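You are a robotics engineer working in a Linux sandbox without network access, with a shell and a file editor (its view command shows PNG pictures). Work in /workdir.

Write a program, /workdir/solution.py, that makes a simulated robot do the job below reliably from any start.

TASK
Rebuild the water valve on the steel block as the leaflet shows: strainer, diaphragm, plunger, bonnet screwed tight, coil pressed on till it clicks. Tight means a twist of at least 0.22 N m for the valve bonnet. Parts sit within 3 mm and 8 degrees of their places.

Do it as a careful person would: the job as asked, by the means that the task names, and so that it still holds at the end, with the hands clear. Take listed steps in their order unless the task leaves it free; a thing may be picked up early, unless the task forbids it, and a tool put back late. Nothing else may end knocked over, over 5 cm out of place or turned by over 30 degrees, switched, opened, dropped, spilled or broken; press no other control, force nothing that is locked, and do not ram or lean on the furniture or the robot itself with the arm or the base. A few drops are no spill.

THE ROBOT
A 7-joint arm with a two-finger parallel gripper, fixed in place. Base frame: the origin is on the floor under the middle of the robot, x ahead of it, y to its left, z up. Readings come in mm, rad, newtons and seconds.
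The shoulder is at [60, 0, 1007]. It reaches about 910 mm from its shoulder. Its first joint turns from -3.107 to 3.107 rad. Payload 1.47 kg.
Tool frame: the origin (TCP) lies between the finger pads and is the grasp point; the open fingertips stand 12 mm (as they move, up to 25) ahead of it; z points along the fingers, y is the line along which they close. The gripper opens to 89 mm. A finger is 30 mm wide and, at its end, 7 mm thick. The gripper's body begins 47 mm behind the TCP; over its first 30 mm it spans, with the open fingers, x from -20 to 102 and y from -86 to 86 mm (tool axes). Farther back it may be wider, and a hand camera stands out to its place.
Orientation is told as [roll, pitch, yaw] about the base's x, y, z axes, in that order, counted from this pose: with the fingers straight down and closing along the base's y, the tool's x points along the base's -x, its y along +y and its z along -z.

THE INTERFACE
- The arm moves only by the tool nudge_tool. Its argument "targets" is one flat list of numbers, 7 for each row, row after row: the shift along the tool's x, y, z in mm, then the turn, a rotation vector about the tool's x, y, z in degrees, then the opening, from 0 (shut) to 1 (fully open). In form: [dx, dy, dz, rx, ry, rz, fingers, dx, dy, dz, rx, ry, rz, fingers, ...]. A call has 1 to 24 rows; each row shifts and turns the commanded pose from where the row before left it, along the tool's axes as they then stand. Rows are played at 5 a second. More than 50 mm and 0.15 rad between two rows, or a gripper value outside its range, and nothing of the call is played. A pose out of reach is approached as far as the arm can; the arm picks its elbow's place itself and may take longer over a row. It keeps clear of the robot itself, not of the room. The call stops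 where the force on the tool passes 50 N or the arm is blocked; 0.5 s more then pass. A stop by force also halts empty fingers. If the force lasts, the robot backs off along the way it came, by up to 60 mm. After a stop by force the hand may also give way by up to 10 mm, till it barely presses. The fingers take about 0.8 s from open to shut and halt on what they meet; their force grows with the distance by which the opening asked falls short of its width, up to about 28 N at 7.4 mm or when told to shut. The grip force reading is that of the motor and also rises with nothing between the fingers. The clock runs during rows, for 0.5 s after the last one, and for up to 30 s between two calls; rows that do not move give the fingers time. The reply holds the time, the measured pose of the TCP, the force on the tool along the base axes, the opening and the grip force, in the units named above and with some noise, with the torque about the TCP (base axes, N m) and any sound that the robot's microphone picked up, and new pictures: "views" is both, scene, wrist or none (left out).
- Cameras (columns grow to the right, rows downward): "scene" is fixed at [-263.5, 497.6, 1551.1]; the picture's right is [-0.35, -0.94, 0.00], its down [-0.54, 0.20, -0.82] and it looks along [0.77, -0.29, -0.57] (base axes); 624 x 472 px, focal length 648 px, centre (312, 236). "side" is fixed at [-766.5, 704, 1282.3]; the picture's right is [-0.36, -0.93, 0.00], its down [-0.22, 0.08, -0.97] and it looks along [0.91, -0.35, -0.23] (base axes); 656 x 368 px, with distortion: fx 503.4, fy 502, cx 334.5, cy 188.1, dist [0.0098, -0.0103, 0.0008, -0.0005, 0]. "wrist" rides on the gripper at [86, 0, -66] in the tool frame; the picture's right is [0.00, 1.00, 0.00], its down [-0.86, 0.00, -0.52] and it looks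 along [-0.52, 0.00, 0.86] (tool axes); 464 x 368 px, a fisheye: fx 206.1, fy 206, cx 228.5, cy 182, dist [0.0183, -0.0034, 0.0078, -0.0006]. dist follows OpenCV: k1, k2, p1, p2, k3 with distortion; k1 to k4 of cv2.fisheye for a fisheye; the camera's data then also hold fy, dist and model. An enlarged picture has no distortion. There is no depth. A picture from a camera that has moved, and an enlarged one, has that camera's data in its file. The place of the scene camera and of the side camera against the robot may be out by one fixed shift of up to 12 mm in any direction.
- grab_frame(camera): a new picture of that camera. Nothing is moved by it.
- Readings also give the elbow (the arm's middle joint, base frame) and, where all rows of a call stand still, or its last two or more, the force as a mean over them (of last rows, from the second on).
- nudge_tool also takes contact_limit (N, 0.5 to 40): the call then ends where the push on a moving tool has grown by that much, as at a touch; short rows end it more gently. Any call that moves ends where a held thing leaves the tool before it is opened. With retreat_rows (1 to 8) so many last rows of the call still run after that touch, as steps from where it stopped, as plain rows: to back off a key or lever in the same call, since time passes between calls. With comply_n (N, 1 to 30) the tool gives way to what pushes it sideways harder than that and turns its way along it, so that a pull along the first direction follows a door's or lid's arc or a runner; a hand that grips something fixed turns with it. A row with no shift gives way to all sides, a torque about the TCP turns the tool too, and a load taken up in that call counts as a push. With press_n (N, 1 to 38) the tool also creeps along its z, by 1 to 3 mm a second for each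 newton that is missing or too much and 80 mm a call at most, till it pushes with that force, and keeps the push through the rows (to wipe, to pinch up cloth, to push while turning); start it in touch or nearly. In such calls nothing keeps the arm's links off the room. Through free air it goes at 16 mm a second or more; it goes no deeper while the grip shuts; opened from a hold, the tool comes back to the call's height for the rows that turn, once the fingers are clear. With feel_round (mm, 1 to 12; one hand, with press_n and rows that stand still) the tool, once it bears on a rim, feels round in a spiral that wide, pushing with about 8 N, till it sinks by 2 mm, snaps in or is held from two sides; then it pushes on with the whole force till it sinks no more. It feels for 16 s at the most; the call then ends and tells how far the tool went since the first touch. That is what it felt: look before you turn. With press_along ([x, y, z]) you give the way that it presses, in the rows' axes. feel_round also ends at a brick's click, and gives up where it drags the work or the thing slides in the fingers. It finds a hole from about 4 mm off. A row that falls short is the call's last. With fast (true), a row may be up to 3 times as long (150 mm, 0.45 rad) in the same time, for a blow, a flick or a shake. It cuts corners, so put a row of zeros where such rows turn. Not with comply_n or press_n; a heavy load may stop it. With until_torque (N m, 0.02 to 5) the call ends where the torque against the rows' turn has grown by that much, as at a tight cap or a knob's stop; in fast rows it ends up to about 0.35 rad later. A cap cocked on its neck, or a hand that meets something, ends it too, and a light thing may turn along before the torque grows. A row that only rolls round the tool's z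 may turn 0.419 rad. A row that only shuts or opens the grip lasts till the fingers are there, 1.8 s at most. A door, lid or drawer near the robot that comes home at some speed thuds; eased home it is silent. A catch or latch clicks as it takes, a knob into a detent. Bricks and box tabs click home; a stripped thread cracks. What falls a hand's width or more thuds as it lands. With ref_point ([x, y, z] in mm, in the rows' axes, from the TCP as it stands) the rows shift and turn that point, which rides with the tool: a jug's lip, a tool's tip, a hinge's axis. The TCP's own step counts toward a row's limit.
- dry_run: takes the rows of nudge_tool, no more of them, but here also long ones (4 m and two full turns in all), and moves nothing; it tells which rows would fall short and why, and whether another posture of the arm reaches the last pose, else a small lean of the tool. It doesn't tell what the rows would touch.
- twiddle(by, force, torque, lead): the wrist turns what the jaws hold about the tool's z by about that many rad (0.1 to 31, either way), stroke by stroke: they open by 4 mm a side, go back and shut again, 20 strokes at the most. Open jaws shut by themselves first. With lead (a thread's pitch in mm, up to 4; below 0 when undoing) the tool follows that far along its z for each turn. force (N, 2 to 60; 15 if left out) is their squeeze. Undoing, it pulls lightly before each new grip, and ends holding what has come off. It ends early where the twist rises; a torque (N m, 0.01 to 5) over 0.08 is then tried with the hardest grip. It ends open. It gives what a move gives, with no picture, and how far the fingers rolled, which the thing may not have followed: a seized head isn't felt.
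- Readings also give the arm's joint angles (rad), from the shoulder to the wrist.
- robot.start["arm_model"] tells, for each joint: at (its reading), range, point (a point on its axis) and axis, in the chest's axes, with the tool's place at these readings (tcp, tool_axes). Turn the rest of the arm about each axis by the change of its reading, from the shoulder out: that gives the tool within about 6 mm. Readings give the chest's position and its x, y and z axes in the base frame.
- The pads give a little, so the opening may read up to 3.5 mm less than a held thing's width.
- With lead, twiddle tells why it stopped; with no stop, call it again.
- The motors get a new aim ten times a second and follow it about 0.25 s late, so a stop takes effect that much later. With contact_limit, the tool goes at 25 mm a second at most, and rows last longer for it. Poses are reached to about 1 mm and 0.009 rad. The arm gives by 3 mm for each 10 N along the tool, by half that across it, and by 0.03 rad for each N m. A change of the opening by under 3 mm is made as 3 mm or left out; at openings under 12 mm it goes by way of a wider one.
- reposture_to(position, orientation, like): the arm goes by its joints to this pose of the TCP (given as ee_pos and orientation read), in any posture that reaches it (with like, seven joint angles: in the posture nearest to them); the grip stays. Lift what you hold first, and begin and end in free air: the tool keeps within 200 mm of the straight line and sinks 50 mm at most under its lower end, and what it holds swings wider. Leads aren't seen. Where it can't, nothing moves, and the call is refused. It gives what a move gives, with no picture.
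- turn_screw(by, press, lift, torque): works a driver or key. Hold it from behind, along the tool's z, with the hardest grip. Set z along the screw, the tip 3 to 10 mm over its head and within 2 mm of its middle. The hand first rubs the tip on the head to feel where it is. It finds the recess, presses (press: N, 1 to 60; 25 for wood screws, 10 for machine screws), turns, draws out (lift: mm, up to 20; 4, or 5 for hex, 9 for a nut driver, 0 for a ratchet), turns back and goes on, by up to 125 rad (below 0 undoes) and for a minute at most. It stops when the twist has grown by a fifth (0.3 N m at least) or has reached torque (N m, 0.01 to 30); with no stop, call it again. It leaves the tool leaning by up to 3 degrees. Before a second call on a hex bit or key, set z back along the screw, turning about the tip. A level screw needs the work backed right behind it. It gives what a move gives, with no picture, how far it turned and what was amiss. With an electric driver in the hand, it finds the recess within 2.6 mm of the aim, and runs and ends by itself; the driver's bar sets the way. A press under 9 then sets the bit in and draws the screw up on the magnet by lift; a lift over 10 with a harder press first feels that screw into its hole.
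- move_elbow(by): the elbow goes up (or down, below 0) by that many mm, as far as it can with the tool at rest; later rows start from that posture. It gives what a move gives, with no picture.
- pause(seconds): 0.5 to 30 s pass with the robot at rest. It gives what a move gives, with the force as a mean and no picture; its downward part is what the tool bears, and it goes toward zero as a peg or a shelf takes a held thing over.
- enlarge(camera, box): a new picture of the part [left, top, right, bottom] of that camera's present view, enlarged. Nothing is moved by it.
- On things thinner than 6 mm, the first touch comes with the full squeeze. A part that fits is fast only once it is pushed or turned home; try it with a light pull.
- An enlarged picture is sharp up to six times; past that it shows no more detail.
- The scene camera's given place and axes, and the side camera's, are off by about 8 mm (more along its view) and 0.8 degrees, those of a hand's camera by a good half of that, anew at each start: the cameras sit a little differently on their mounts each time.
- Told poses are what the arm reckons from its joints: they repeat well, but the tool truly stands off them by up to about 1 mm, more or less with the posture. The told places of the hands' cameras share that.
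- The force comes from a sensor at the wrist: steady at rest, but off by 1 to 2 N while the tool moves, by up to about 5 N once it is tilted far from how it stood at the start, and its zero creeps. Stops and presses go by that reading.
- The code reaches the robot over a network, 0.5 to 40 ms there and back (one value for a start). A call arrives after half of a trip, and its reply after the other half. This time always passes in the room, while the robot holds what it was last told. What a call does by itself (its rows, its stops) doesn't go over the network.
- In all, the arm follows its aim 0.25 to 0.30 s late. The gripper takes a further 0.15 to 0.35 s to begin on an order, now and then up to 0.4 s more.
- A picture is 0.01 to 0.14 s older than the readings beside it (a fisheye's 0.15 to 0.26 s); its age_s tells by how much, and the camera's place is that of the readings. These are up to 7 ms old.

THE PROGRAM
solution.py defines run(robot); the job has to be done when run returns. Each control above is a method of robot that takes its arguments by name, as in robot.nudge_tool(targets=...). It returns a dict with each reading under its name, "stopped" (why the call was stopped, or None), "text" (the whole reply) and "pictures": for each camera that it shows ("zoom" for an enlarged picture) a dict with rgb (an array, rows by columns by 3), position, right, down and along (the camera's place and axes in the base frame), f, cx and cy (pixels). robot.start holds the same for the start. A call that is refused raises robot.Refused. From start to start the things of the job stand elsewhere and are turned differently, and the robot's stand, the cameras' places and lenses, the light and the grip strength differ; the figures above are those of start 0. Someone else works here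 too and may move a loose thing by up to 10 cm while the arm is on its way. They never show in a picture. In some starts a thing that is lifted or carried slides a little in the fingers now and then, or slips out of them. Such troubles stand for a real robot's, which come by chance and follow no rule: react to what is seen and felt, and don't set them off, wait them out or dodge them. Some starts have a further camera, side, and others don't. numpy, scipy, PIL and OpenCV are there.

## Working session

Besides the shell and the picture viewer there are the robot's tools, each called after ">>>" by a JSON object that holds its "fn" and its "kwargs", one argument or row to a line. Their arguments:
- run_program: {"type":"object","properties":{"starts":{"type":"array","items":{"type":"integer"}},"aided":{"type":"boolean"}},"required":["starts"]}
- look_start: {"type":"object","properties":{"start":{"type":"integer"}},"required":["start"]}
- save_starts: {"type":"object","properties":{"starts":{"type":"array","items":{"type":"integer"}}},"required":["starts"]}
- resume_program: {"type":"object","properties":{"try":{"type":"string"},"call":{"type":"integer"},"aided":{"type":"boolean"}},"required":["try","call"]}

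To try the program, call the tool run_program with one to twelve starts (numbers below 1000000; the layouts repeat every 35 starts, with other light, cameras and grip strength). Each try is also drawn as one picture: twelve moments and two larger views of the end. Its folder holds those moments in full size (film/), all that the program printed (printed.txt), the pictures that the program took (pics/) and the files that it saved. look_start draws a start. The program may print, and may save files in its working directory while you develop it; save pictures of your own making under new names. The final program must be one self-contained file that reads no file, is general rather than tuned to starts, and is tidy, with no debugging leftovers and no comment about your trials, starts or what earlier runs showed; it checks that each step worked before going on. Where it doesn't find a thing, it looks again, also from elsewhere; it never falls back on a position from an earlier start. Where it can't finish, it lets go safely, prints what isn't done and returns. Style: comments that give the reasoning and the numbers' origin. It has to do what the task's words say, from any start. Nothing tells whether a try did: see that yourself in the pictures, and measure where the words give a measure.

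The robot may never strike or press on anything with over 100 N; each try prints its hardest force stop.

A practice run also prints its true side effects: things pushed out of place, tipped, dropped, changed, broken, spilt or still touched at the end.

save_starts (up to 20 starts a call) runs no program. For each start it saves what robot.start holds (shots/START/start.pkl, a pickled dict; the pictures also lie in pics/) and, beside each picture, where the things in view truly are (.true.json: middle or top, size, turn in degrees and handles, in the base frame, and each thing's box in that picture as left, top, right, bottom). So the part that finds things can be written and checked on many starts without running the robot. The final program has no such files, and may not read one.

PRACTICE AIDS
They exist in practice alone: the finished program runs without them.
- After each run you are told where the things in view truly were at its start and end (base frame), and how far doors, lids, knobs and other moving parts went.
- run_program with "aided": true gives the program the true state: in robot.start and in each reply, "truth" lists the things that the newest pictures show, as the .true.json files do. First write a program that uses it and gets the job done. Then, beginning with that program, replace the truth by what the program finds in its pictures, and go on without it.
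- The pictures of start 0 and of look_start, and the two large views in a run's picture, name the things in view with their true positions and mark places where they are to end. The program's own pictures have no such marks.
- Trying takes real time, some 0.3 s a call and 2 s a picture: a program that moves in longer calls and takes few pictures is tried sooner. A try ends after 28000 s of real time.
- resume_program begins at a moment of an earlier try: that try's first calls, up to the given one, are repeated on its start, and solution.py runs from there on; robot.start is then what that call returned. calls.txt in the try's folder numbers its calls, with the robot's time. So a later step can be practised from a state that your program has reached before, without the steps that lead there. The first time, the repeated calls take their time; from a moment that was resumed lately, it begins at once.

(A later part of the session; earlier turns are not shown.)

```bash
cd /workdir; cat src/7_hands.py
```

```text
# ---------------------------------------------------------------- handling

LEANS = np.array([0, 9, -9, 16, -16, 24, -24]) * DEG  # of the hand against a part's axis, to gain reach
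STEEPEST = 62 * DEG  # a hand tilted further over the table would touch it with the box on its back
HOVER = 7.0  # between a carried part and what it is to meet


def grip_width(part, in_hand):
    """How far apart the pads stand in a grip from above: further than usual on the ends of a tab."""
    return max(part.grip[0], np.ptp(carry(in_hand, part.skin[part.skin[:, 2] > part.grip[1]])[:, 1]))


def top_grip(part, spin, lean):
    """The tool's pose in the part's frame. Leaning lowers one end of the pads, so they hold higher up."""
    _, height, ahead = part.grip
    axes = turn(z=spin) @ pose_of((0, 0, 0), FINGERS_DOWN) @ turn(y=lean)
    return shift(z=height + 12 * np.tan(abs(lean))) @ axes @ shift(-ahead, 0, -fingertip(grip_width(part, inv(axes))))


def stand_off(part, in_hand):
    """How far the hand draws back from a grip to have the part 12 mm past its fingertips, in full view."""
    return fingertip(0) + 12 - carry(in_hand, part.skin)[:, 2].min()


def last_stretch(pose):
    """Poses along the last 30 mm of the way into a grip."""
    return [pose @ shift(z=-back) for back in (0, 15, 30)]


def tip_edges(opening):
    """Points on the two pads' ends, counted from the fingertips' middle."""
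    return np.array([(x, side * (opening / 2 + y), 0) for x in (-15, -5, 5, 15) for side in (-1, 1) for y in (0, 7)])


def on_pads(points):
    """How far each point lies inside the pads' edges. The points are counted from the fingertips' middle."""
    return np.minimum(PAD_HALF - np.abs(points[:, 0]), -points[:, 2])


def square_hold(points):
    """How the pads would meet these points: how far inside their edges, about which y, and how far apart.

    The first is 0 unless they touch at places that face each other within 14 degrees, well inside their friction.
    """
    points = points[on_pads(points) > -1]
    if len(points) < 8:
        return 0, 0, 0
    y = points[:, 1]
    left, right = points[y < y.min() + 0.4], points[y > y.max() - 0.4]
    facing = norm((left.mean(0) - right.mean(0))[::2]) < 0.25 * np.ptp(y) and np.ptp(y) > 3.5
    return facing * min(on_pads(left).max(), on_pads(right).max()), midway(y), np.ptp(y)


def stands(part):
    return tilt_of(part.pose) < 35 * DEG


def grip_spins(part):
    """The ways to hold a part from above, each with its drawback: a round part any way, the coil clear of its terminal.

    A hand can lean only along its pads. Where that gains no reach, the tab is held by its ends and not its flats.
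    """
    if part.repeat == np.pi:
        return zip(circle(4), (0, 20, 0.5, 20))
    if part.repeat:
        return zip(np.radians([-90, -70, -110, 90, 70, 110]), np.arange(6) / 2)
    return zip(circle(18), np.zeros(18))


class Hands(Finder):
    """Takes parts up and puts them down."""

    def approach(self, part, pose):
        """Goes to the stand-off of a grip, looking on the way. Returns the part's pose as seen from there."""
        arm, near, known = self.arm, self.standing_off(part, pose), [(other, other.pose) for other in self.loose()]
        middle, views, poses = part.middle(), [], []
        # Things may have been moved meanwhile. So the first look is from high up, the camera over the part.
        for stop in near @ shift(-70, 0, -50), near:
            if not self.travel(stop):
                if stop is near:
                    raise Upset(f"there is no clear way to the {part.name}")
                continue
            view = self.close_up(part, part.pose)
            if self.in_sight(part, view, 0.4):
                found, share = self.measure(part, part.pose, view)
                if share < SEEN - 0.07:
                    self.lose(part)
                    raise Upset(f"the {part.name} is not where it was")
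                views.append(view)
                poses.append(found)
            if stop is not near:
                self.review(arm.zoom(middle, 120), middle)
                for other, before in known:  # one that was not found again is at least kept clear of
                    other.pose = before if other.pose is None or other is part else other.pose
        if len(views) == 2:
            self.check_stance(part, views, poses)
        return poses[-1] if poses else part.pose

    def take(self, part, pose, width, opening):
        """Grips the part with the tool at this pose, corrected by a last look from just above."""
        arm = self.arm
        arm.set_opening(opening)
        found = self.approach(part, pose)
        # The fingers follow the part's axis, and its turn about it only where they hold it by its key.
        change = wrap(heading(found[:3, 2]) - heading(part.pose[:3, 2])) if is_lying(found) else 0.0
        if part.repeat and not is_lying(found):
            change = wrap(heading(found[:3, 0]) - heading(part.pose[:3, 0]), part.repeat)
        pose = shift(*part.middle(found)[:2]) @ turn(z=change) @ shift(*-part.middle()[:2]) @ pose
        part.pose = found
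        if abs(change) > 20 * DEG or self.clearance(last_stretch(pose), opening, part).min() < 0.3:
            raise Upset(f"the {part.name} or its neighbour has moved")
        above = pose @ shift(z=-0.8 * norm(pose[:3, 3] - arm.aim[:3, 3]))
        if arm.feel(arm.corrected(above), arm.corrected(pose), force=5, step=3):
            if norm(arm.tool[:3, 3] - pose[:3, 3]) > 2.5:
                raise Upset(f"the fingers met something beside the {part.name}")
            arm.move([shift(z=1) @ arm.aim])  # that was the ground, a little higher than it looked
        self.shut_on(part, width)
        in_hand = inv(arm.tool) @ found
        # The pads have squared it up and centred it.
        axis, middle = in_hand[:3, 2], part.middle(in_hand)
        squaring = turn(*np.cross(axis, (0, -axis[1], 0)) * (abs(axis[1]) < 0.3))
        in_hand = shift(*middle) @ squaring @ shift(*-middle) @ in_hand
        points = carry(shift(z=-fingertip(width)) @ in_hand, part.skin)
        in_hand = shift(y=-midway(points[on_pads(points) > -2, 1])) @ in_hand
        if part.soft:  # it flattens along the tool's y, so its own y is taken to lie that way
            in_hand = in_hand @ turn(z=heading(in_hand[1, :2]) - np.pi / 2)
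            part.squeeze = arm.width / width
        self.held, self.in_hand, self.as_gripped = part, in_hand, in_hand
        self.held_width, self.taken_from, arm.dropped = arm.width, part.middle(), False
        self.lift()

    def shut_on(self, part, width):
        """The full grip: in a lighter one, a part that touches a rim swings round unfelt."""
        self.arm.set_opening(0)
        # The pads' give hides up to 3.5 mm of the width. A coil caught by its terminal may roll on to its wall.
        least = 0.35 * width if part.soft else min(width, part.grip[0]) - 4.5
        if not max(least, EMPTY) < self.arm.width < width + 2:
            part.mirages.append(part.middle())
            raise Upset(f"the fingers did not get the {part.name}")

    def opening_for(self, part, pose, width):
        """Up to 9 mm of room a side, less where a neighbour is nearer than that."""
        way = last_stretch(pose)
        return max((width + 2 * room for room in (9, 6, 4)),
                   key=lambda opening: min(self.clearance(way, opening, part).min(), (opening - width) / 2 + 3))

    def standing_off(self, part, pose):
        return pose @ shift(z=-stand_off(part, inv(pose) @ part.pose))

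    def lift(self):
        """Straight up till the held part is clear of the ground, or of the valve if it was in it."""
        arm, part = self.arm, self.held
        base = carry(arm.tool @ self.in_hand, part.skin)[:, 2].min()
        middle = part.middle(arm.tool @ self.in_hand)
        in_valve = any(norm(middle[:2] - port[:2, 3]) < 25 for port in self.ports())
        rise = self.table + part.mouth + HOVER - base if in_valve else self.table + BOARD_RIM + 12 - base
        if rise > 0:
            arm.move(between(arm.aim, shift(z=rise) @ arm.aim, 8))

    def let_go(self, room=6.0):
        """Opens the fingers by so much a side and draws them back past the part."""
        arm, part = self.arm, self.held
        part.pose, width = arm.tool @ self.in_hand, arm.width / part.squeeze
        self.held, part.squeeze = None, 1.0
        arm.set_opening(width + 2 * room + 1)
        arm.back_off(stand_off(part, self.in_hand))

    def let_go_by_feel(self):
        """For a hold that is not known: straight down on to whatever lies below."""
        arm, part = self.arm, self.held
        if arm.width > EMPTY:
            arm.feel(shift(z=self.table + 20 - arm.aim[2, 3]) @ arm.aim, force=4)
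        self.held, self.lost_at, part.pose, part.squeeze = None, arm.tool[:3, 3], None, 1.0

    def placings(self, part, in_hand, planned=False):
        """The spins of the part at its seat for which the hand is in reach and clear, least roll first."""
        home, rise = self.body.pose @ part.seat, shift(z=part.mouth + HOVER - part.seat[2, 3])
        spins = np.arange(0, 2 * np.pi - 0.01, part.repeat or 20 * DEG)
        poses = [(spin, home @ turn(z=spin) @ inv(in_hand)) for spin in spins]
        for spin, pose in sorted(poses, key=lambda entry: norm(rotvec(inv(self.arm.aim) @ entry[1]))):
            gaps = self.clearance([pose, rise @ pose], grip_width(part, in_hand) + 13, part)
            stops = rise @ pose, pose, pose @ shift(z=-min(stand_off(part, in_hand), 30))
            if gaps[0] > 0.5 and gaps[1] > 5 and all(self.reachable(stop, planned) for stop in stops):
                yield spin

    def usable(self, part, grips, planned=False):
        """Those of the grips, each a (tool pose, width), that are clear and in reach."""
        for pose, width in grips:
            if self.clearance(last_stretch(pose), width + 8, part).min() > 0.8 and self.reachable(pose, planned):
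                yield pose, width

    def grab(self, part, grips):
        """Takes the part by the first of the grips that the hand can get to. Returns whether there was one."""
        for pose, width in self.usable(part, grips):
            opening = self.opening_for(part, pose, width)
            if self.route(self.standing_off(part, pose), opening):
                self.take(part, pose, width, opening)
                return True
        return False

    def top_grips(self, part):
        """The grips of an upright part: the roomiest, least leaning and nearest first."""
        upright = shift(*part.pose[:3, 3]) @ turn(z=heading(part.pose[:3, 0]))
        upright, options = part.pose if tilt_of(part.pose) > 4 * DEG else upright, []
        for lean, (spin, drawback) in product(LEANS, grip_spins(part)):
            grip = top_grip(part, spin, lean)
            pose, width = upright @ grip, grip_width(part, inv(grip))
            gap = self.clearance(last_stretch(pose), width + 10, part).min()
            detour = 0 if part.repeat else 0.3 * norm(rotvec(inv(self.arm.aim) @ pose))
            if gap > 1:
                options.append((min(gap, 8) - abs(lean) / DEG / 3 - drawback - detour, pose, width))
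        return [(pose, width) for _, pose, width in sorted(options, key=lambda entry: -entry[0])]

    def fits(self, part, grip):
        """Whether the part can be brought into its seat with the tool at this pose in the part's frame."""
        return any(True for _ in self.placings(part, inv(grip), planned=True))

    def fitting_grips(self, part):
        for pose, width in self.top_grips(part):
            if self.reachable(pose) and self.fits(part, inv(part.pose) @ pose):
                yield pose, width

    def side_grips(self, part):
        """The grips from which a toppled part can be set upright, or an upside-down one on its side.

        The fingers close across the axis, and lean over the part's top end: what they lean now,
        they need not tilt later. The camera is on that side, so that tilting takes it up, not down.
        """
        tip, ground = tilt_of(part.pose), self.ground(part.middle())
        bearings, goal = ([heading(part.pose[:3, 2])], 0) if is_lying(part.pose) else (circle(8), part.tips[0] * DEG)
        skin, options = carry(part.pose, part.skin), []
        for (narrowest, low, high), bearing, lean in product(part.waists, bearings, np.arange(0, 45, 5) * DEG):
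            left = max(0, tip - lean - STEEPEST)  # the lean with which it would be set down
            if left > goal + part.rights:
                continue
            waist = carry(part.pose, np.linspace(low, high, 20)[:, None] * UP)
            axes = turn(z=bearing) @ turn(y=lean) @ turn(z=np.pi) @ pose_of((0, 0, 0), FINGERS_DOWN)
            # A terminal that sticks out to the side is gripped too.
            across = (skin - waist[0])[(low <= part.skin[:, 2]) & (part.skin[:, 2] <= high)] @ axes[:3, 1]
            width = np.ptp(across)
            fingers = np.vstack([box.surface(3.0) for box in finger_boxes(width + 3)[::5]])
            upright = turn(z=bearing) @ turn(y=left - tip) @ turn(z=-bearing)
            base = carry(upright, skin)[:, 2].min()
            # It is better to let go of a part that is near its rest, sits low and is held by its round wall.
            drawback = abs(left - goal) / DEG / 3 + (carry(upright, part.middle())[2] - base + width - narrowest) / 2
            for along in range(-24, 25, 2):
                pose = shift(*waist.mean(0)) @ axes @ shift(along, midway(across), 10 - fingertip(width))
                pose = pose @ shift(z=min(0, carry(pose, fingers)[:, 2].min() - ground - 1.5) / np.cos(lean))
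                x, _, z = carry(inv(pose), waist).T
                held = np.mean((np.abs(x) < PAD_HALF - 1) & (z < fingertip(width) - 1.5)) * (high - low)
                spare = carry(upright @ pose, fingers)[:, 2].min() - base
                if held > 2.5 and spare > 1.5 and part.distance(carry(pose, fingers)).min() > 1:
                    options.append((min(held, 16) + min(spare, 4) - drawback, pose, width))
        return [(pose, width) for _, pose, width in sorted(options, key=lambda entry: -entry[0])]

    def any_grips(self, part):
        """Grips that are only good for moving a part: all in which the pads meet it squarely, the best first."""
        skin = carry(part.pose, np.vstack([solid.surface(1.5) for solid in part.solids]))
        spins = heading(part.pose[:3, 2]) + circle(4) if is_lying(part.pose) else heading(part.pose[:3, 0]) + circle(8)
        tilts = [(0, lean) for lean in (0, 12, -12, 24, -24, 40, -40)] + [(10, 0), (-10, 0)]
        reach, options = part.size // 4 * 4, []
        for spin, tilt in product(spins, tilts):
            frame = tool_pose(part.middle(), spin) @ turn(*np.radians(tilt))
            points = carry(inv(frame), skin)
            for along, depth in product(np.arange(-reach - 8, reach + 9, 4), np.arange(-reach, reach, 2)):
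                bite, centre, width = square_hold(points - (along, 0, depth))
                if bite > 2:
                    tips = frame @ shift(along, centre, depth)
                    gap = self.distance(carry(tips, tip_edges(width + 8)), part).min()
                    # Room counts as much as a firm hold; then come an upright hand, a central hold and a narrow one.
                    worth = min(bite, 6) + min(gap, 4) - np.abs(tilt) @ (0.4, 0.1) - abs(along) / 8 - width / 15
                    if gap > 0.8:
                        options.append((worth, tips @ shift(z=-fingertip(width)), width))
        for _, pose, width in sorted(options, key=lambda entry: -entry[0]):
            if part.distance(carry(pose, hand_skin(width + 4))).min() > 1:
                yield pose, width

    def fetch(self, part):
        """Ends with the part in the fingers, ready for its seat. It is stood up and given room as needed."""
        if not any(self.fits(part, top_grip(part, spin, lean)) for lean in LEANS for spin, _ in grip_spins(part)):
            raise Upset(f"the seat of the {part.name} is out of reach")
        for _ in range(5):
            if stands(part):
                if self.grab(part, self.fitting_grips(part)):
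                    return
                self.make_room(part)
            elif self.grab(part, self.side_grips(part)):
                self.see_in_hand()
                self.put_down(self.upright_holds(), self.free_spots(self.taken_from))
            else:
                self.make_room(part)
            self.survey(part)
        raise Upset(f"the {part.name} does not come to stand where it can be taken")

    def make_room(self, part):
        """Moves a cramped part to an open place as it is, or else a neighbour that hems it in."""
        gaps = {other: norm(other.middle() - part.middle()) for other in self.loose() if other.pose is not None}
        for other in sorted(gaps, key=gaps.get):
            if gaps[other] < 90 and self.grab(other, self.any_grips(other)):
                self.see_in_hand()
                return self.put_down([pose_of((0, 0, 0), self.arm.aim[:3, :3])], self.free_spots())
        self.lose(part)
        raise Upset(f"there is no room to take the {part.name}")

    def free_spots(self, first=None):
        """The most open places on the board, after the one given unless that is at the valve."""
        spots = [first] if first is not None and self.body.distance(first) > 15 else []
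        floor = grid(70, 10)
        floor = carry(self.board.pose, floor[np.abs(floor[:, 1]) < 40] + (BOARD_FLOOR + 10) * UP)
        room = [thing.distance(floor) for thing in self.things(self.held, self.board)]
        room = np.min(room + [self.board.solids[-1].distance(carry(inv(self.board.pose), floor))], axis=0)
        for spot in floor[np.argsort(-np.minimum(room, 45) + 0.1 * norm(floor - floor.mean(0), axis=1))]:
            if len(spots) < 8 and all(norm((spot - other)[:2]) > 25 for other in spots):
                spots.append(spot)
        return spots

    def upright_holds(self):
        """Attitudes of the hand that hold the part as upright as it can tilt, and then less so."""
        # The tilt that would right it. The other way, the camera allows 30 degrees only.
        slant = max(wrap(np.arctan2(self.in_hand[0, 2], -self.in_hand[2, 2]) - 1) + 1, -30 * DEG)
        limits = STEEPEST, STEEPEST - 5 * DEG, STEEPEST - 12 * DEG, 0
        return [pose_of((0, 0, 0), FINGERS_DOWN) @ turn(y=np.clip(slant, -most, most)) for most in limits]

    def settled(self, part, pose):
        """How the part comes to rest if it is let go at this pose on the ground."""
        if tilt_of(pose) > 2 * part.rights:
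            return pose
        middle, rocking = part.middle(pose), turn(*unit(np.cross(pose[:3, 2], UP)) * tilt_of(pose))
        return shift(*middle[:2], self.ground(middle)) @ part.resting(rocking @ pose)

    def handy(self, pose):
        """Whether the held part, let go with the tool at this pose, could be taken on towards its seat."""
        part = self.held
        part.pose = self.settled(part, pose @ self.in_hand)
        grips = self.fitting_grips(part) if stands(part) else self.side_grips(part)
        return any(self.usable(part, grips, planned=True))

    def set_downs(self, attitude, spots):
        """The tool poses that set the held part on the ground with room to let go: roomy and near ones first."""
        arm, part, options = self.arm, self.held, []
        opening = arm.width / part.squeeze + 13
        for (rank, spot), yaw in product(enumerate(spots), circle(12)):
            resting = shift(*spot[:2], self.ground(spot)) @ part.resting(turn(z=yaw) @ attitude @ self.in_hand)
            way = [resting @ inv(self.in_hand) @ shift(z=-back) for back in (0, 30, 60)]
            swept = np.vstack([carry(resting, part.skin)] + [carry(pose, hand_skin(opening)) for pose in way])
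            if self.distance(swept + 10 * UP).min() > 6 and self.clearance(way[:1], opening)[0] > 0.8:
                if all(self.reachable(pose) for pose in way[::2]):
                    room = min([25] + [other.distance(swept).min() for other in self.screens(part)])
                    options.append((norm(rotvec(inv(arm.aim) @ way[0])) + 0.3 * rank - room / 6, way[0]))
        return [pose for _, pose in sorted(options, key=lambda entry: entry[0])]

    def put_down(self, attitudes, spots):
        """Sets the held part down and lets go, with the first attitude that has room, turned any way."""
        arm, part = self.arm, self.held
        for attitude in attitudes:
            poses = self.set_downs(attitude, spots)
            for pose in chain(filter(self.handy, poses[:40]), poses):
                if self.travel(shift(z=20) @ pose):
                    arm.feel(*[arm.corrected(shift(z=z) @ pose) for z in (6, -4)], force=3, step=1.5)
                    self.let_go()
                    self.lost_at, part.pose = part.middle(), self.settled(part, part.pose)
                    return
        raise Upset(f"there is no room to put the {part.name} down")
```

```bash
cd /workdir; cat src/8_job.py
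```

```text
# ---------------------------------------------------------------- the job

TIGHT_AT, PITCH = 43.7, 2.4  # the bonnet's base over the table when it is home, and its thread
TWIST = 0.26  # N m: the 0.22 asked and a margin for the sensor's noise; the pads slip at about twice this
RIBS = 20
CREEP = 0.033  # rad a row near home; four of these make a brisk row, of the 0.15 allowed
CLICKED_AT = 66.5  # the coil's base once its clip has taken
# How far a tab or terminal may be turned, of the task's 8 degrees. Later steps and measuring each add about 1.
TURN_AT_FIRST, TURN_AT_LAST = 4 * DEG, 7 * DEG
ATTEMPTS = 10


class Job(Hands):
    block_yaw = None  # before the screwing, which can drag the block round: it lies loose on the table

    def insert(self, part):
        """Lowers the held part into its seat, by sight and then by feel, and lets go."""
        arm = self.arm
        rise = part.mouth + HOVER - part.seat[2, 3]

        def pose_at(height, spin):
            return self.body.pose @ part.seat @ shift(z=height) @ turn(z=spin) @ inv(self.in_hand)

        def off_seat():
            return inv(self.body.pose @ part.seat) @ arm.tool @ self.in_hand

        def line_up():
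            for spin in self.placings(part, self.in_hand):
                if self.travel(pose_at(rise, spin)):
                    return spin
            raise Upset(f"there is no clear way to the valve with the {part.name}")

        self.see_in_hand()
        spin = line_up()
        # The seats forgive about 1 mm. A part that catches although it seems in line is tried a little
        # to each side: first along the tool's x, in which the camera is least sure.
        for offset in (0, 0), (0, 0), (1.3, 0), (-1.3, 0), (0, 1.1), (0, -1.1):
            for _ in range(3):
                self.see_in_hand()
                self.track_body()
                off = off_seat()
                if norm(off[:2, 3]) < 3 and tilt_of(off) < 2 * DEG and off[2, 3] > rise - HOVER + 3:
                    break
                spin = line_up()
            if self.clearance([pose_at(0, spin)], arm.width)[0] < 0:
                raise Upset(f"the {part.name} has slid too far in the fingers")
            aside = shift(*arm.tool[:2, :2] @ offset)
            arm.feel(*[aside @ arm.corrected(pose_at(height, spin)) for height in (rise - HOVER + 2, -3)], force=4)
            if off_seat()[2, 3] < (part.rim - part.seat[2, 3]) / 2:
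                return self.let_go()
            self.lift()
        raise Upset(f"the {part.name} does not go in")

    def install(self, part):
        """Fetches a part, puts it in and makes sure that it is there."""
        if part in self.fitted:
            return
        if not (self.near_valve(part) and self.seated(part, part.seat, TURN_AT_FIRST)):
            if part.pose is None or not self.near_valve(part):
                self.survey(part)
            self.fetch(part)
            self.arm.heard = ""
            self.insert(part)
            if not self.seated(part, part.seat, TURN_AT_FIRST):
                raise Upset(f"the {part.name} does not sit right")
        self.fitted.append(part)
        self.lost_at = None

    def near_valve(self, part):
        place = self.lost_at if part.pose is None else part.middle()
        return place is not None and norm((place - (self.body.pose @ part.seat)[:3, 3])[:2]) < 25

    def over_chamber(self, height):
        """A point on the bonnet's axis with the base's axes, which stay put if the block is dragged round."""
        return shift(*carry(self.body.pose, np.array([CHAMBER_X, 0, height])))

    def arc(self, bonnet):
        """The longest run of grips round the bonnet, clockwise, that are in reach and clear all the way down."""
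        best, opening = [], bonnet.grip[0] + 14
        outward = heading(bonnet.pose[:3, 3] - self.arm.joints.shoulder)
        for lean in LEANS:
            grips = []
            for roll in np.arange(-2.6, 2.61, 4 * CREEP):
                grip = top_grip(bonnet, outward - np.pi - roll, lean)
                ends = [self.over_chamber(height) @ grip for height in (TIGHT_AT, bonnet.seat[2, 3] + 14)]
                clear = self.clearance(ends, opening, bonnet).min() > 4
                grips = grips + [grip] if clear and all(self.reachable(pose) for pose in ends) else []
                best = grips if len(grips) > len(best) else best
            if len(best) > 15:
                break
        if len(best) < 6:
            raise Upset("there is no room to turn the bonnet")
        return best

    def read_bonnet(self, bonnet):
        """The bonnet's height in the body's frame, and the turn of its ribs within their spacing."""
        self.track_body()
        view = self.arm.zoom(bonnet.middle(), bonnet.size + 6)
        axis = self.body.pose @ shift(CHAMBER_X)
        guesses = [axis @ shift(z=bonnet.pose[2, 3] - self.table + dz) for dz in (0, -1.5, 1.5)]
        tries = [fit([view], bonnet, guess, [.15, .15, 2, .004, .004, 0], 1.5) for guess in guesses]
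        pose, share = max(tries, key=lambda entry: entry[1])
        if share < SEEN:
            if bonnet.pose[2, 3] > self.table + bonnet.seat[2, 3] - 1:  # the thread has not taken: put it on anew
                self.fitted.remove(bonnet)
            raise Upset("the bonnet does not sit square on the valve")
        bonnet.pose = pose
        angles = heading(carry(inv(axis), view.eye)) + np.linspace(-1, 1, 120) * 2 * np.pi / RIBS * 2
        wall = np.array([np.c_[23 * np.cos(angles), 23 * np.sin(angles), z + 0 * angles] for z in range(5, 16, 2)])
        pixels = view.project(carry(bonnet.pose, wall)).astype(np.float32)
        shade = cv2.remap(view.rgb.mean(2).astype(np.float32), pixels, None, cv2.INTER_LINEAR).mean(0)
        ribs = np.angle(np.sum(np.gradient(shade) * np.hanning(len(shade)) * np.exp(1j * RIBS * angles))) / RIBS
        return bonnet.pose[2, 3] - self.table, ribs

    def turn_till_resisted(self, poses, zero):
        """Returns whether the twist rose on the way. A call counts the rise from its own start, so it starts slack."""
        for first in range(0, len(poses), 24):
            if self.arm.torque[2] - zero > 0.1 or self.arm.play(poses[first:first + 24], until_torque=0.2):
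                return True
        return False

    def bears_twist(self, poses, zero):
        """Winds the wrist on pose by pose. Returns whether the twist stood above TWIST at three rests running.

        The block slides at little more than that, so it is watched while the twist is up.
        """
        arm, twists, first = self.arm, [], heading(self.body.pose[:3, 0])
        for count, pose in enumerate(poses):
            arm.play([pose])
            twists.append(arm.torque[2] - zero)
            if count % 3 == 2 and max(twists[-3:]) > TWIST / 2:
                self.track_body()
                if abs(wrap(heading(self.body.pose[:3, 0]) - first)) > 3 * DEG:
                    break
        return any(min(twists[i - 3:i]) > TWIST for i in range(3, len(twists) + 1))

    def stroke(self, bonnet, grips, height):
        """Grips, turns, opens and winds back. Returns whether the bonnet bore the twist from the very start."""
        arm, width, zero = self.arm, bonnet.grip[0], self.arm.torque[2]

        def pose_at(angle, z):
            return arm.corrected(self.over_chamber(z) @ turn(z=-angle) @ grips[0])

        angles = CREEP * np.arange(4 * len(grips) - 3)
        heights = height - PITCH * angles / (2 * np.pi)
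        # Till the thread has taken, it is pressed on lightly: 1 mm of the arm's give is 2 to 3 N.
        press = 1.0 if height > bonnet.seat[2, 3] - 1 else 0.0
        poses = [pose_at(angle, z - press) for angle, z in zip(angles, heights)]
        self.shut_on(bonnet, width)
        # It resists over its last 0.7 mm, and the height is good to 0.6 mm. Above both, the rows are brisk.
        rows = [pose for i, pose in enumerate(poses) if i % 4 == 0 or heights[i] < TIGHT_AT + 1.3]
        resisted = self.turn_till_resisted(rows[1:], zero)
        met = arm.got_to(poses)
        # The twist that the pads pass on rises and falls every 30 degrees as they slide round the bonnet.
        # So the wrist winds on by 45, which takes in a peak wherever it began.
        bore_it = resisted and self.bears_twist(poses[met + 1:][:24], zero)
        done = arm.got_to(poses)
        arm.set_opening(width + 14)
        bonnet.pose = shift(z=heights[done] - height) @ bonnet.pose
        arm.move([pose_at(angle, heights[done]) for angle in [*angles[done:0:-4], 0]])
        return bore_it and angles[met] < 20 * DEG

    def screw_down(self, bonnet):
        """Turns the bonnet home stroke by stroke.

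        Over its last quarter turn it sticks and slips, so one stop proves little. It counts as tight
        once it is down and has borne the twist in three grips running while its ribs stayed put.
        """
        self.install(bonnet)
        arm, grips = self.arm, self.arc(bonnet)
        arm.set_opening(bonnet.grip[0] + 14)
        grip = self.over_chamber(bonnet.pose[2, 3] - self.table) @ grips[0]
        if not self.travel(self.drawn_in(self.standing_off(bonnet, grip))):
            raise Upset("there is no clear way to the bonnet")
        height, _ = self.read_bonnet(bonnet)
        if arm.feel(*[arm.corrected(self.over_chamber(height + z) @ grips[0]) for z in (14, 0)], force=5, step=3):
            raise Upset("the fingers met something beside the bonnet")
        arm.move([arm.aim])
        (height, ribs), stood = self.read_bonnet(bonnet), 0
        if self.block_yaw is None:
            self.block_yaw = heading(self.body.pose[:3, 0])
        for _ in range(40):
            bore_it = self.stroke(bonnet, grips, height)
            before, (height, ribs) = ribs, self.read_bonnet(bonnet)
            # The ribs are good to 2 degrees. Within one rib's spacing, they tell how far it went.
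            stood = stood + 1 if bore_it and abs(wrap(ribs - before, 2 * np.pi / RIBS)) < 4 * DEG else 0
            # If the block keeps giving way first, further grips would turn only the block.
            dragged = abs(wrap(heading(self.body.pose[:3, 0]) - self.block_yaw))
            if height < TIGHT_AT + 1.5 and (stood >= 3 or bore_it and dragged > 15 * DEG):
                return arm.back_off(stand_off(bonnet, inv(grips[0])))
            if dragged > 22 * DEG:  # one more stroke could take it past the task's 30
                raise GiveUp("the block turns before the bonnet is tight")
        raise Upset("the bonnet does not come tight")

    def clicked(self):
        """Whether the clip was heard since the last part was put on."""
        return "snap" in self.arm.heard or "click" in self.arm.heard

    def press_home(self, coil):
        """Presses on the coil's top, a fingertip each side of the bonnet's tube, till its clip takes.

        The grip alone would slide at 16 N, and the clip needs about 20.
        """
        self.install(coil)
        if self.clicked():
            return
        arm, opening = self.arm, 18.5
        arm.set_opening(opening)
        top = self.body.pose @ coil.seat @ shift(z=coil.height)
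        # Leaning, the fingertips bear with their lower edge, so that edge goes over the middle.
        poses = [top @ turn(z=spin) @ pose_of((0, 0, 0), FINGERS_DOWN) @ turn(y=lean)
                 @ shift(PAD_HALF * np.sign(lean), 0, -fingertip(opening)) for lean in LEANS for spin in circle(12)]
        poses.sort(key=lambda pose: 10 * tilt_of(pose @ turn(y=np.pi)) + norm(rotvec(inv(arm.aim) @ pose)))
        pose = next((p for p in poses if self.reachable(p) and self.travel(shift(z=14) @ p)), None)
        if pose is None:
            raise Upset("there is no clear way to the top of the coil")
        before = self.body.pose
        self.track_body()
        pose = arm.corrected(self.body.pose @ inv(before) @ pose)
        touched = arm.feel(shift(z=8) @ pose, shift(z=-6) @ pose, force=4)
        if not touched or arm.tool[2, 3] > pose[2, 3] + 2.5:
            raise Upset("the fingers did not land on the coil")
        landed = arm.aim
        for force in 26, 36:  # each push counts from a slack arm; arm and fingers give by under 1 mm a newton
            arm.feel(shift(z=-0.9 * force) @ landed, force=force, step=1)
            arm.move(between(arm.aim, shift(z=3) @ landed, 8))
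            if self.clicked():
                return arm.move(between(arm.aim, shift(z=25) @ pose, 8))
        self.fitted.remove(coil)  # how it sits is looked at again before another push
        raise Upset("the coil has not clicked")

    def check_result(self):
        """A last look at the two parts that still show."""
        strainer, coil = self.parts[0], self.parts[-1]
        self.install(strainer)
        if not self.seated(strainer, strainer.seat, TURN_AT_LAST):
            self.fitted.remove(strainer)
            raise Upset("the strainer does not sit right")
        known = coil.pose
        if not self.seated(coil, shift(CHAMBER_X, 0, CLICKED_AT), TURN_AT_LAST):
            coil.pose = known
            raise Upset("the coil does not sit right")

    def stand_clear(self):
        self.arm.set_opening(self.arm.width + 14)
        self.arm.back_off(50)
        self.arm.raise_elbow()

    def recover(self):
        """Ends with the hand empty and clear, and with the valve's place known."""
        if self.held:
            self.arm.play([self.arm.aim] * 6)  # fingers that have lost their hold need time to shut
            if not self.holding():
                self.let_go_by_feel()
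        if self.held:
            self.lift()
        else:
            self.stand_clear()
        if self.valve_lost:
            self.refind_body()
        if self.held:
            with suppress(Upset):  # unseen, it still goes down by feel
                self.see_in_hand()
            self.put_down(self.upright_holds(), self.free_spots(self.taken_from))
        self.unwind()

    def rebuild(self):
        bonnet, coil = self.parts[3:]
        self.to_do = [("find the valve and the parts", self.get_bearings)]
        self.to_do += [(f"fit the {part.name}", partial(self.install, part)) for part in self.parts[:4]]
        self.to_do += [("screw the bonnet tight", partial(self.screw_down, bonnet)),
                       ("fit the coil", partial(self.install, coil)),
                       ("press the coil home", partial(self.press_home, coil)),
                       ("check the result", self.check_result),
                       ("take the hand away", self.stand_clear)]
        while self.to_do:
            name, step = self.to_do[0]
            for attempt in range(ATTEMPTS):
                try:
                    if attempt:
                        self.recover()
                    step()
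                    break
                except GiveUp:
                    raise
                except Exception as trouble:  # an upset, a refused call or a fit with no solution: look afresh
                    print(f"{name}: {trouble}")
            else:
                raise GiveUp(f"{ATTEMPTS} attempts to {name} failed")
            self.to_do.pop(0)

    def let_go_safely(self):
        """Sets down what is held, if need be on whatever lies below, and stands clear."""
        self.valve_lost = False
        with suppress(Exception):
            return self.recover()
        with suppress(Exception):
            if self.held:
                self.let_go_by_feel()
            self.stand_clear()


def run(robot):
    job = Job(robot)
    try:
        job.rebuild()
        print("The valve is rebuilt.")
    except GiveUp as reason:
        job.let_go_safely()
        print(f"Stopped: {reason}. Not done: {', '.join(name for name, _ in job.to_do)}.")
```

```bash
cd /workdir; tail -c +9000 runs/071_start356/dbg.txt | cut -c1-220 | head -150
```

```text
/0
  [329s pic 83 cpu 1.5] survey strainer 
  [338s pic 84 cpu 0.3] measure strainer 0.87 err [ 0.85 -1.66  0.77] y178.1/0.0 t0.4/0
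  [338s pic 86 cpu 0.1] measure plunger 0.83 err [2.09 2.83 0.32] y-0.1/179.0 t0.7/0
  [338s pic 87 cpu 0.2] measure bonnet 0.80 err [0.32 1.2  0.86] y132.3/147.0 t89.6/90
  [338s pic 88 cpu 0.8] measure coil 0.85 err [-0.57  2.65 -0.2 ] y-56.6/-55.0 t0.2/0
  [346s pic 89 cpu 0.3] measure strainer 0.87 err [1.07 0.08 0.48] y178.5/0.0 t0.4/0
    stance strainer 0.58 rise 0.3 lean 3.7 err [ 0.76 -1.31  0.8 ] y-174.4/0.0 t3.8/0
  [352s pic 89 cpu 2.1] take strainer w4.0 tilt 0 q7 0.41
  [352s pic 89 cpu 2.4] fetch strainer 
  [352s pic 90 cpu 0.3] see_in_hand [0.74, 0.73, 0.46] w4.0 in_hand [ 5.17 -1.43 41.22] sl-0.6 seat [187.27  -0.93 -16.22] err [ 0.71  1.3  -0.64] y178.6/-1.0 t0.7/0 TH[ 4.35 -0.2  27.29]
  [356s pic 91 cpu 0.3] see_in_hand [0.67, 0.34, 0.34] w4.0 in_hand [ 5.87 -1.46 41.35] sl-0.8 seat [-1.01 -0.47 21.34] err [1.58 0.57 0.93] y165.3/-14.0 t0.7/0 TH[ 4.29 -0.65 28.98]
  [356s pic 92 cpu 0.1] track_body 0.65 [713.56 125.81 750.29] y165.3 t0.0
      [359] nudge_tool stopped: stopped in row 13: the force on the tool changed by as much as was ask F=[-0.3, 0.1, 0.6] T=[-0.02, -0.01, 0.0]
  [363s pic 92 cpu 0.7] insert strainer tilt 1 q7 0.43
  [364s pic 93 cpu 0.1] track_body 0.80 [713.17 124.29 750.29] y165.3 t0.0
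  [366s pic 95 cpu 0.1] track_body 0.63 [713.82 123.95 750.29] y165.0 t0.0
  [366s pic 96 cpu 0.6] seated strainer True [0.93, 0.93, 0.7, 0.93] [ 0.34 -0.38  0.07] y0.0 t0.5 err [ 1.28 -1.46  0.66] y165.1/-13.0 t0.5/0
  [369s pic 98 cpu 0.1] measure plunger 0.88 err [2.54 2.41 0.31] y-0.1/179.0 t0.6/0
  [369s pic 99 cpu 0.2] measure bonnet 0.74 err [1.24 0.63 1.26] y140.8/147.0 t89.7/90
  [369s pic 99 cpu 0.5] survey diaphragm 
  [376s pic 100 cpu 0.1] measure diaphragm 0.83 err [-0.17 -0.71  0.49] y-4.6/-105.0 t0.5/0
  [376s pic 102 cpu 0.1] measure diaphragm 0.85 err [-0.19 -0.66  0.48] y-4.7/-105.0 t0.6/0
  [376s pic 103 cpu 0.1] measure plunger 0.92 err [0.43 1.87 0.29] y-0.1/179.0 t0.3/0
  [376s pic 104 cpu 0.2] measure bonnet 0.67 err [-0.86  0.28  0.82] y147.8/147.0 t90.3/90
      move: gap [-0.28  1.37 -0.58] [0.17 0.23 0.05] q [ 0.02  0.28  0.38  2.19 -0.17  0.69  2.3 ] dq [ 0.   -0.   -0.    0.   -0.01 -0.    0.01]
  [385s pic 105 cpu 0.1] measure diaphragm 0.80 err [ 1.77 -1.53  0.41] y-1.5/-105.0 t0.5/0
    stance diaphragm 0.62 rise -1.8 lean 0.5 err [-0.16 -0.54 -1.41] y-1.0/-105.0 t0.3/0
  [390s pic 105 cpu 0.9] take diaphragm w14.8 tilt 0 q7 2.28
  [390s pic 105 cpu 1.7] fetch diaphragm 
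fit the diaphragm: the diaphragm is not as it was in the fingers
MOVED [394] bonnet [487.0, 139.0, 782.0] -> [490.0, 142.0, 778.0] t101 tcp [505.7, 179.5, 796.9]
      [394] nudge_tool stopped: stopped in row 11: the force on the tool changed by as much as was ask F=[0.2, 0.2, 0.1] T=[-0.03, 0.01, 0.01]
  [398s pic 106 cpu 0.0] recover 
  [400s pic 108 cpu 0.1] measure plunger 0.82 err [1.97 1.2  0.31] y-0.1/179.0 t0.5/0
  [400s pic 109 cpu 0.2] measure bonnet 0.20 err [-1.43 -4.4   3.87] y134.0/158.0 t89.6/107
  [400s pic 110 cpu 0.1] measure diaphragm 0.68 err [ 1.5  -1.58  0.29] y-1.3/-102.0 t0.3/0
  [400s pic 110 cpu 0.4] hunt diaphragm err [ 1.5  -1.58  0.29] y-1.3/-102.0 t0.3/0
  [400s pic 111 cpu 0.2] measure bonnet 0.26 err [4.45 3.09 3.82] y146.7/158.0 t90.4/107
  [400s pic 112 cpu 0.2] measure bonnet 0.79 err [ 0.41 -1.17  1.34] y-166.6/158.0 t107.6/107
  [400s pic 112 cpu 16.3] hunt bonnet err [ 0.41 -1.17  1.34] y-166.6/158.0 t107.6/107
  [400s pic 112 cpu 17.1] survey diaphragm 
  [421s pic 113 cpu 0.1] measure diaphragm 0.89 err [ 0.37 -0.72  0.28] y-3.6/-102.0 t0.5/0
  [421s pic 115 cpu 0.1] measure plunger 0.90 err [0.81 1.63 0.3 ] y-0.1/179.0 t0.3/0
  [421s pic 116 cpu 0.2] measure bonnet 0.70 err [-0.56 -0.    1.35] y-176.6/158.0 t107.7/107
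  [429s pic 117 cpu 0.1] measure diaphragm 0.83 err [ 2.22 -1.12  0.24] y-4.4/-102.0 t0.3/0
    stance diaphragm 0.66 rise -1.4 lean 0.3 err [ 0.4  -0.56 -1.2 ] y-4.4/-102.0 t0.3/0
MOVED [434] bonnet [492.0, 144.0, 776.0] -> [489.0, 138.0, 781.0] t90 tcp [505.3, 180.1, 813.6]
  [434s pic 117 cpu 0.8] take diaphragm w15.8 tilt 0 q7 1.92
  [434s pic 117 cpu 1.5] fetch diaphragm 
fit the diaphragm: the diaphragm is not as it was in the fingers
      [448] nudge_tool stopped: stopped in row 16: the force on the tool changed by as much as was ask F=[0.2, -0.2, 0.2] T=[0.03, 0.02, 0.0]
  [452s pic 119 cpu 1.6] put_down tilt 0
  [452s pic 119 cpu 1.9] recover 
  [455s pic 121 cpu 0.1] measure plunger 0.79 err [2.85 1.73 0.3 ] y-0.1/179.0 t0.3/0
  [455s pic 122 cpu 0.2] measure bonnet 0.37 err [-0.03 -0.3  -0.64] y171.7/139.0 t103.8/90
  [455s pic 123 cpu 0.2] measure bonnet 0.36 err [ 46.85 -46.36   5.24] y11.0/139.0 t1.0/90
  [455s pic 124 cpu 0.2] measure bonnet 0.74 err [ 1.06 -0.06  0.49] y-42.3/139.0 t90.0/90
  [455s pic 124 cpu 9.2] hunt bonnet err [ 1.06 -0.06  0.49] y-42.3/139.0 t90.0/90
  [455s pic 124 cpu 9.7] survey diaphragm 
  [472s pic 125 cpu 0.1] measure diaphragm 0.95 err [ 1.03 -1.26  0.27] y147.0/-52.0 t0.3/0
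  [472s pic 127 cpu 0.1] measure plunger 0.82 err [3.75 1.25 0.22] y0.0/179.0 t0.7/0
  [472s pic 128 cpu 0.1] measure bonnet 0.67 err [ 1.4  -0.22  0.37] y-44.1/139.0 t90.4/90
  [472s pic 129 cpu 0.7] measure coil 0.70 err [ 1.1   1.58 -0.21] y-55.6/-55.0 t0.2/0
  [482s pic 130 cpu 0.1] measure diaphragm 0.75 err [2.26 0.07 0.2 ] y153.6/-52.0 t0.2/0
    stance diaphragm 0.58 rise -1.1 lean 0.1 err [ 0.93 -1.2  -0.93] y152.0/-52.0 t0.3/0
  [487s pic 130 cpu 1.4] take diaphragm w8.6 tilt 0 q7 0.86
  [487s pic 130 cpu 2.1] fetch diaphragm 
  [487s pic 131 cpu 0.2] see_in_hand [0.58, 0.54, 0.58] w8.6 in_hand [ 3.86 -1.24 37.88] sl-0.1 seat [142.36  75.02 -18.05] err [1.55 0.49 0.24] y149.8/-52.0 t0.3/1 TH[ 2.75 -0.05 28.11]
  [490s pic 132 cpu 0.2] see_in_hand [0.54, 0.62, 0.34] w8.6 in_hand [ 4.69 -1.18 38.07] sl-0.0 seat [-1.02  0.33 16.63] err [ 2.46 -0.41  0.92] y145.0/-58.0 t0.5/1 TH[ 2.44 -0.16 28.99]
  [490s pic 133 cpu 0.0] track_body 0.78 [713.46 123.97 750.29] y165.3 t0.0
      [493] nudge_tool stopped: stopped in row 11: the force on the tool changed by as much as was ask F=[0.5, 0.2, 0.4] T=[-0.03, 0.05, 0.01]
  [496s pic 133 cpu 0.6] insert diaphragm tilt 0 q7 0.96
  [498s pic 134 cpu 0.0] track_body 0.77 [712.7  122.85 750.29] y165.3 t0.0
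  [502s pic 136 cpu 0.0] track_body 0.59 [713.17 122.44 750.29] y164.9 t0.0
  [502s pic 137 cpu 0.3] seated diaphragm True [0.94, 0.95, 0.68] [ 0.29 -0.24 -0.08] y-1.3 t0.5 err [ 0.61 -0.96  0.21] y163.6/-58.0 t0.5/0
  [505s pic 139 cpu 0.1] measure plunger 0.75 err [2.98 1.78 0.19] y0.0/179.0 t0.5/0
  [505s pic 140 cpu 0.1] measure bonnet 0.67 err [1.19 0.14 0.76] y-42.1/139.0 t90.0/90
  [505s pic 140 cpu 0.4] survey plunger 
  [515s pic 141 cpu 0.1] measure plunger 0.84 err [1.18 0.   0.19] y0.0/179.0 t0.2/0
  [515s pic 143 cpu 0.1] measure plunger 0.92 err [1.18 0.01 0.19] y0.0/179.0 t0.3/0
  [515s pic 144 cpu 0.1] measure bonnet 0.74 err [-0.83 -1.43  1.78] y-40.0/139.0 t89.4/90
  [523s pic 145 cpu 0.1] measure plunger 0.79 err [2.15 1.18 0.07] y-0.3/179.0 t0.6/0
    stance plunger 0.73 rise -1.3 lean 1.1 err [ 1.01  1.39 -1.25] y-0.3/179.0 t0.9/0
  [529s pic 145 cpu 0.7] take plunger w10.1 tilt 0 q7 0.81
  [529s pic 145 cpu 1.3] fetch plunger 
  [529s pic 146 cpu 0.2] see_in_hand [0.8, 0.81, 0.81] w10.1 in_hand [ 5.   -1.21 38.16] sl-0.5 seat [258.32  30.85 -30.96] err [1.36 0.32 0.33] y-0.3/178.0 t0.7/1 TH[ 3.72 -0.47 24.5 ]
  [535s pic 147 cpu 0.2] see_in_hand [0.89, 0.82, 0.87] w10.1 in_hand [ 4.91 -1.34 38.24] sl-0.3 seat [ 0.64  0.19 13.82] err [1.26 0.59 0.11] y4.8/-177.0 t0.4/1 TH[ 3.78 -0.42 24.36]
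  [535s pic 148 cpu 0.0] track_body 0.87 [713.23 124.01 750.29] y165.3 t0.0
  [541s pic 148 cpu 0.6] insert plunger tilt 0 q7 0.55
  [542s pic 149 cpu 0.0] track_body 0.82 [713.08 122.75 750.29] y165.2 t0.0
  [547s pic 151 cpu 0.0] track_body 0.56 [713.13 122.26 750.29] y165.0 t0.0
  [547s pic 152 cpu 0.3] seated plunger True [0.83, 0.92, 0.72] [-0.23  0.11 -0.15] y0.0 t0.1 err [ 1.03 -0.71  0.14] y165.0/-176.0 t0.1/0
  [549s pic 154 cpu 0.1] measure bonnet 0.70 err [1.66 0.4  1.52] y-41.6/139.0 t89.9/90
  [549s pic 154 cpu 0.3] survey bonnet 
  [556s pic 155 cpu 0.1] measure bonnet 0.74 err [0.04 0.42 0.81] y-40.9/139.0 t89.7/90
  [564s pic 157 cpu 0.2] measure bonnet 0.71 err [-1.35  1.24  0.12] y-40.7/139.0 t89.7/90
    stance bonnet 0.59 rise -0.3 lean 0.6 err [-0.64 -0.15 -0.2 ] y-43.0/139.0 t90.1/90
  [570s pic 157 cpu 0.5] take bonnet w14.8 tilt 30 q7 -0.19
fit the bonnet: the bonnet is not as it was in the fingers
      [585] nudge_tool stopped: stopped in row 16: the force on the tool changed by as much as was ask F=[0.0, 0.0, 0.2] T=[-0.07, 0.0, -0.04]
  [588s pic 159 cpu 1.7] put_down tilt 59
  [588s pic 159 cpu 2.0] recover 
  [594s pic 161 cpu 0.1] measure bonnet 0.73 err [-0.27 -0.82  0.28] y46.3/103.0 t0.4/0
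  [594s pic 161 cpu 0.3] survey bonnet 
  [601s pic 162 cpu 0.1] measure bonnet 0.69 err [ 0.73 -0.35  0.23] y47.8/103.0 t0.3/0
  [608s pic 164 cpu 0.1] measure bonnet 0.80 err [-0.07 -2.15  0.21] y44.2/103.0 t0.3/0
    stance bonnet 0.61 rise -0.7 lean 0.2 err [ 0.38 -2.25 -0.49] y44.2/103.0 t0.4/0
  [617s pic 164 cpu 0.4] take bonnet w46.1 tilt 0 q7 -2.52
  [617s pic 164 cpu 1.1] fetch bonnet 
fit the bonnet: the bonnet is not as it was in the fingers
  [620s pic 166 cpu 0.2] see_in_hand [0.7, 0.23, 0.23] w46.1 in_hand [-0.75 -1.72 31.52] sl-0.1 seat [178.81  54.48 -24.81] err [ 1.11 -2.14 -0.53] y44.2/103.0 t0.5/0 TH[ 0.79 -0.09  3.  ]
      [627] nudge_tool stopped: stopped in row 17: the force on the tool changed by as much as was ask F=[0.4, 0.1, 0.0] T=[0.0, 0.02, 0.01]
  [631s pic 166 cpu 1.7] put_down tilt 0
  [631s pic 166 cpu 1.9] recover 
  [634s pic 168 cpu 0.1] measure bonnet 0.74 err [ 0.21 -0.12  0.29] y58.0/117.0 t0.3/0
  [634s pic 168 cpu 0.3] survey bonnet 
  [638s pic 169 cpu 0.1] measure bonnet 0.67 err [0.65 0.43 0.27] y57.8/117.0 t0.4/0
  [645s pic 171 cpu 0.1] measure bonnet 0.77 err [ 0.19 -1.48  0.2 ] y56.1/117.0 t0.4/0
    stance bonnet 0.59 rise 0.6 lean 0.1 err [-0.16 -1.34  0.77] y53.3/117.0 t0.3/0
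  [654s pic 171 cpu 0.5] take bonnet w44.6 tilt 0 q7 -2.35
  [654s pic 171 cpu 1.1] fetch bonnet 
  [654s pic 172 cpu 0.2] see_in_hand [0.7, 0.71, 0.71] w44.6 in_hand [-1.3  -1.27 31.72] sl-0.5 seat [181.26  47.68 -25.71] err [ 0.55 -2.88 -0.42] y56.1/117.0 t0.5/0 TH[0.04 1.16 3.3 ]
  [660s pic 173 cpu 0.2] see_in_hand [0.64, 0.65, 0.18] w44.6 in_hand [-1.22 -1.59 31.82] sl-0.5 seat [ 0.13  0.35 41.92] err [ 0.53 -1.84  0.2 ] y65.2/125.0 t0.2/1 TH[-0.56  0.04  4.01]
  [660s pic 174 cpu 0.0] track_body 0.79 [712.78 121.53 750.29] y165.2 t0.0
      [666] nudge_tool stopped: stopped in row 24: the force on the tool changed by as much as was ask F=[0.3, -0.4, 0.1] T=[0.05, 0.05, -0.01]
  [671s pic 174 cpu 0.7] insert bonnet tilt 1 q7 -2.57
  [672s pic 175 cpu 0.0] track_body 0.86 [711.98 124.29 750.29] y165.2 t0.0
  [674s pic 177 cpu 0.2] track_body 0.85 [713.64 122.66 750.29] y165.4 t0.0
  [674s pic 178 cpu 0.5] seated bonnet True [0.83, 0.83, 0.61] [-0.3   0.36  0.34] y4.9 t0.6 err [ 1.66 -1.96  0.63] y170.3/125.0 t0.6/0
  [674s pic 178 cpu 0.2] arc bonnet 40
  [678s pic 179 cpu 0.0] track_body 0.80 [712.5  121.79 750.29] y165.2 t0.0
  [678s pic 180 cpu 0.1] read_bonnet bonnet z 51.16 ribs 4.4 sh 0.78 TRUE [693.0, 129.0, 829.0] y125.0 t0 body y167.0
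  [684s pic 181 cpu 0.0] track_body 0.79 [712.52 121.36 750.29] y165.2 t0.0
  [684s pic 182 cpu 0.1] read_bonnet bonnet z 50.98 ribs 5.1 sh 0.71 TRUE [693.0, 129.0, 829.0] y125.0 t0 body y167.0
  [706s pic 182 cpu 0.0] stroke bonnet False
  [706s pic 183 cpu 0.0] track_body 0.83 [712.67 121.49 750.29] y165.2 t0.0
  [706s pic 184 cpu 0.1] read_bonnet bonnet z 49.13 ribs -4.1 sh 0.73 TRUE [693.0, 129.0, 827.0] y-170.0 t0 body y167.0
  [729s pic 184 cpu 0.0] stroke bonnet False
  [729s pic 185 cpu 0.0] track_body 0.79 [712.63 121.44 750.29] y165.2 t0.0
  [729s pic 186 cpu 0.1] read_bonnet bonnet z 47.06 ribs -8.6 sh 0.75 TRUE [693.0, 129.0, 825.0] y-104.0 t0 body y167.0
  [751s pic 186 cpu 0.0] stroke bonnet False
  [751s pic 187 cpu 0.0] track_body 0.80 [712.79 121.32 750.29] y165.1 t0.0
  [751s pic 188 cpu 0.1] read_bonnet bonnet z 44.88 ribs 4.6 sh 0.71 TRUE [693.0, 129.0, 823.0] y-36.0 t0 body y167.0
      [778] nudge_tool stopped: stopped in row 15: the torque grew by the amount asked; the commanded  F=[-1.7, 1.4, -0.3] T=[-0.05, 0.25, -0.02]
  [781s pic 189 cpu 0.0] track_body 0.81 [713.74 123.54 750.29] y164.9 t0.0
  [783s pic 190 cpu 0.0] track_body 0.80 [713.79 122.78 750.29] y164.4 t0.0
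  [797s pic 191 cpu 0.0] track_body 0.87 [713.79 121.67 750.29] y164.3 t0.0
      bears True 28 31 35 41 20 -1 7 2 5 0 2 8 10 1 -2 1 4 -1 8 6 6 44 29 18
  [807s pic 191 cpu 0.2] stroke bonnet False
```

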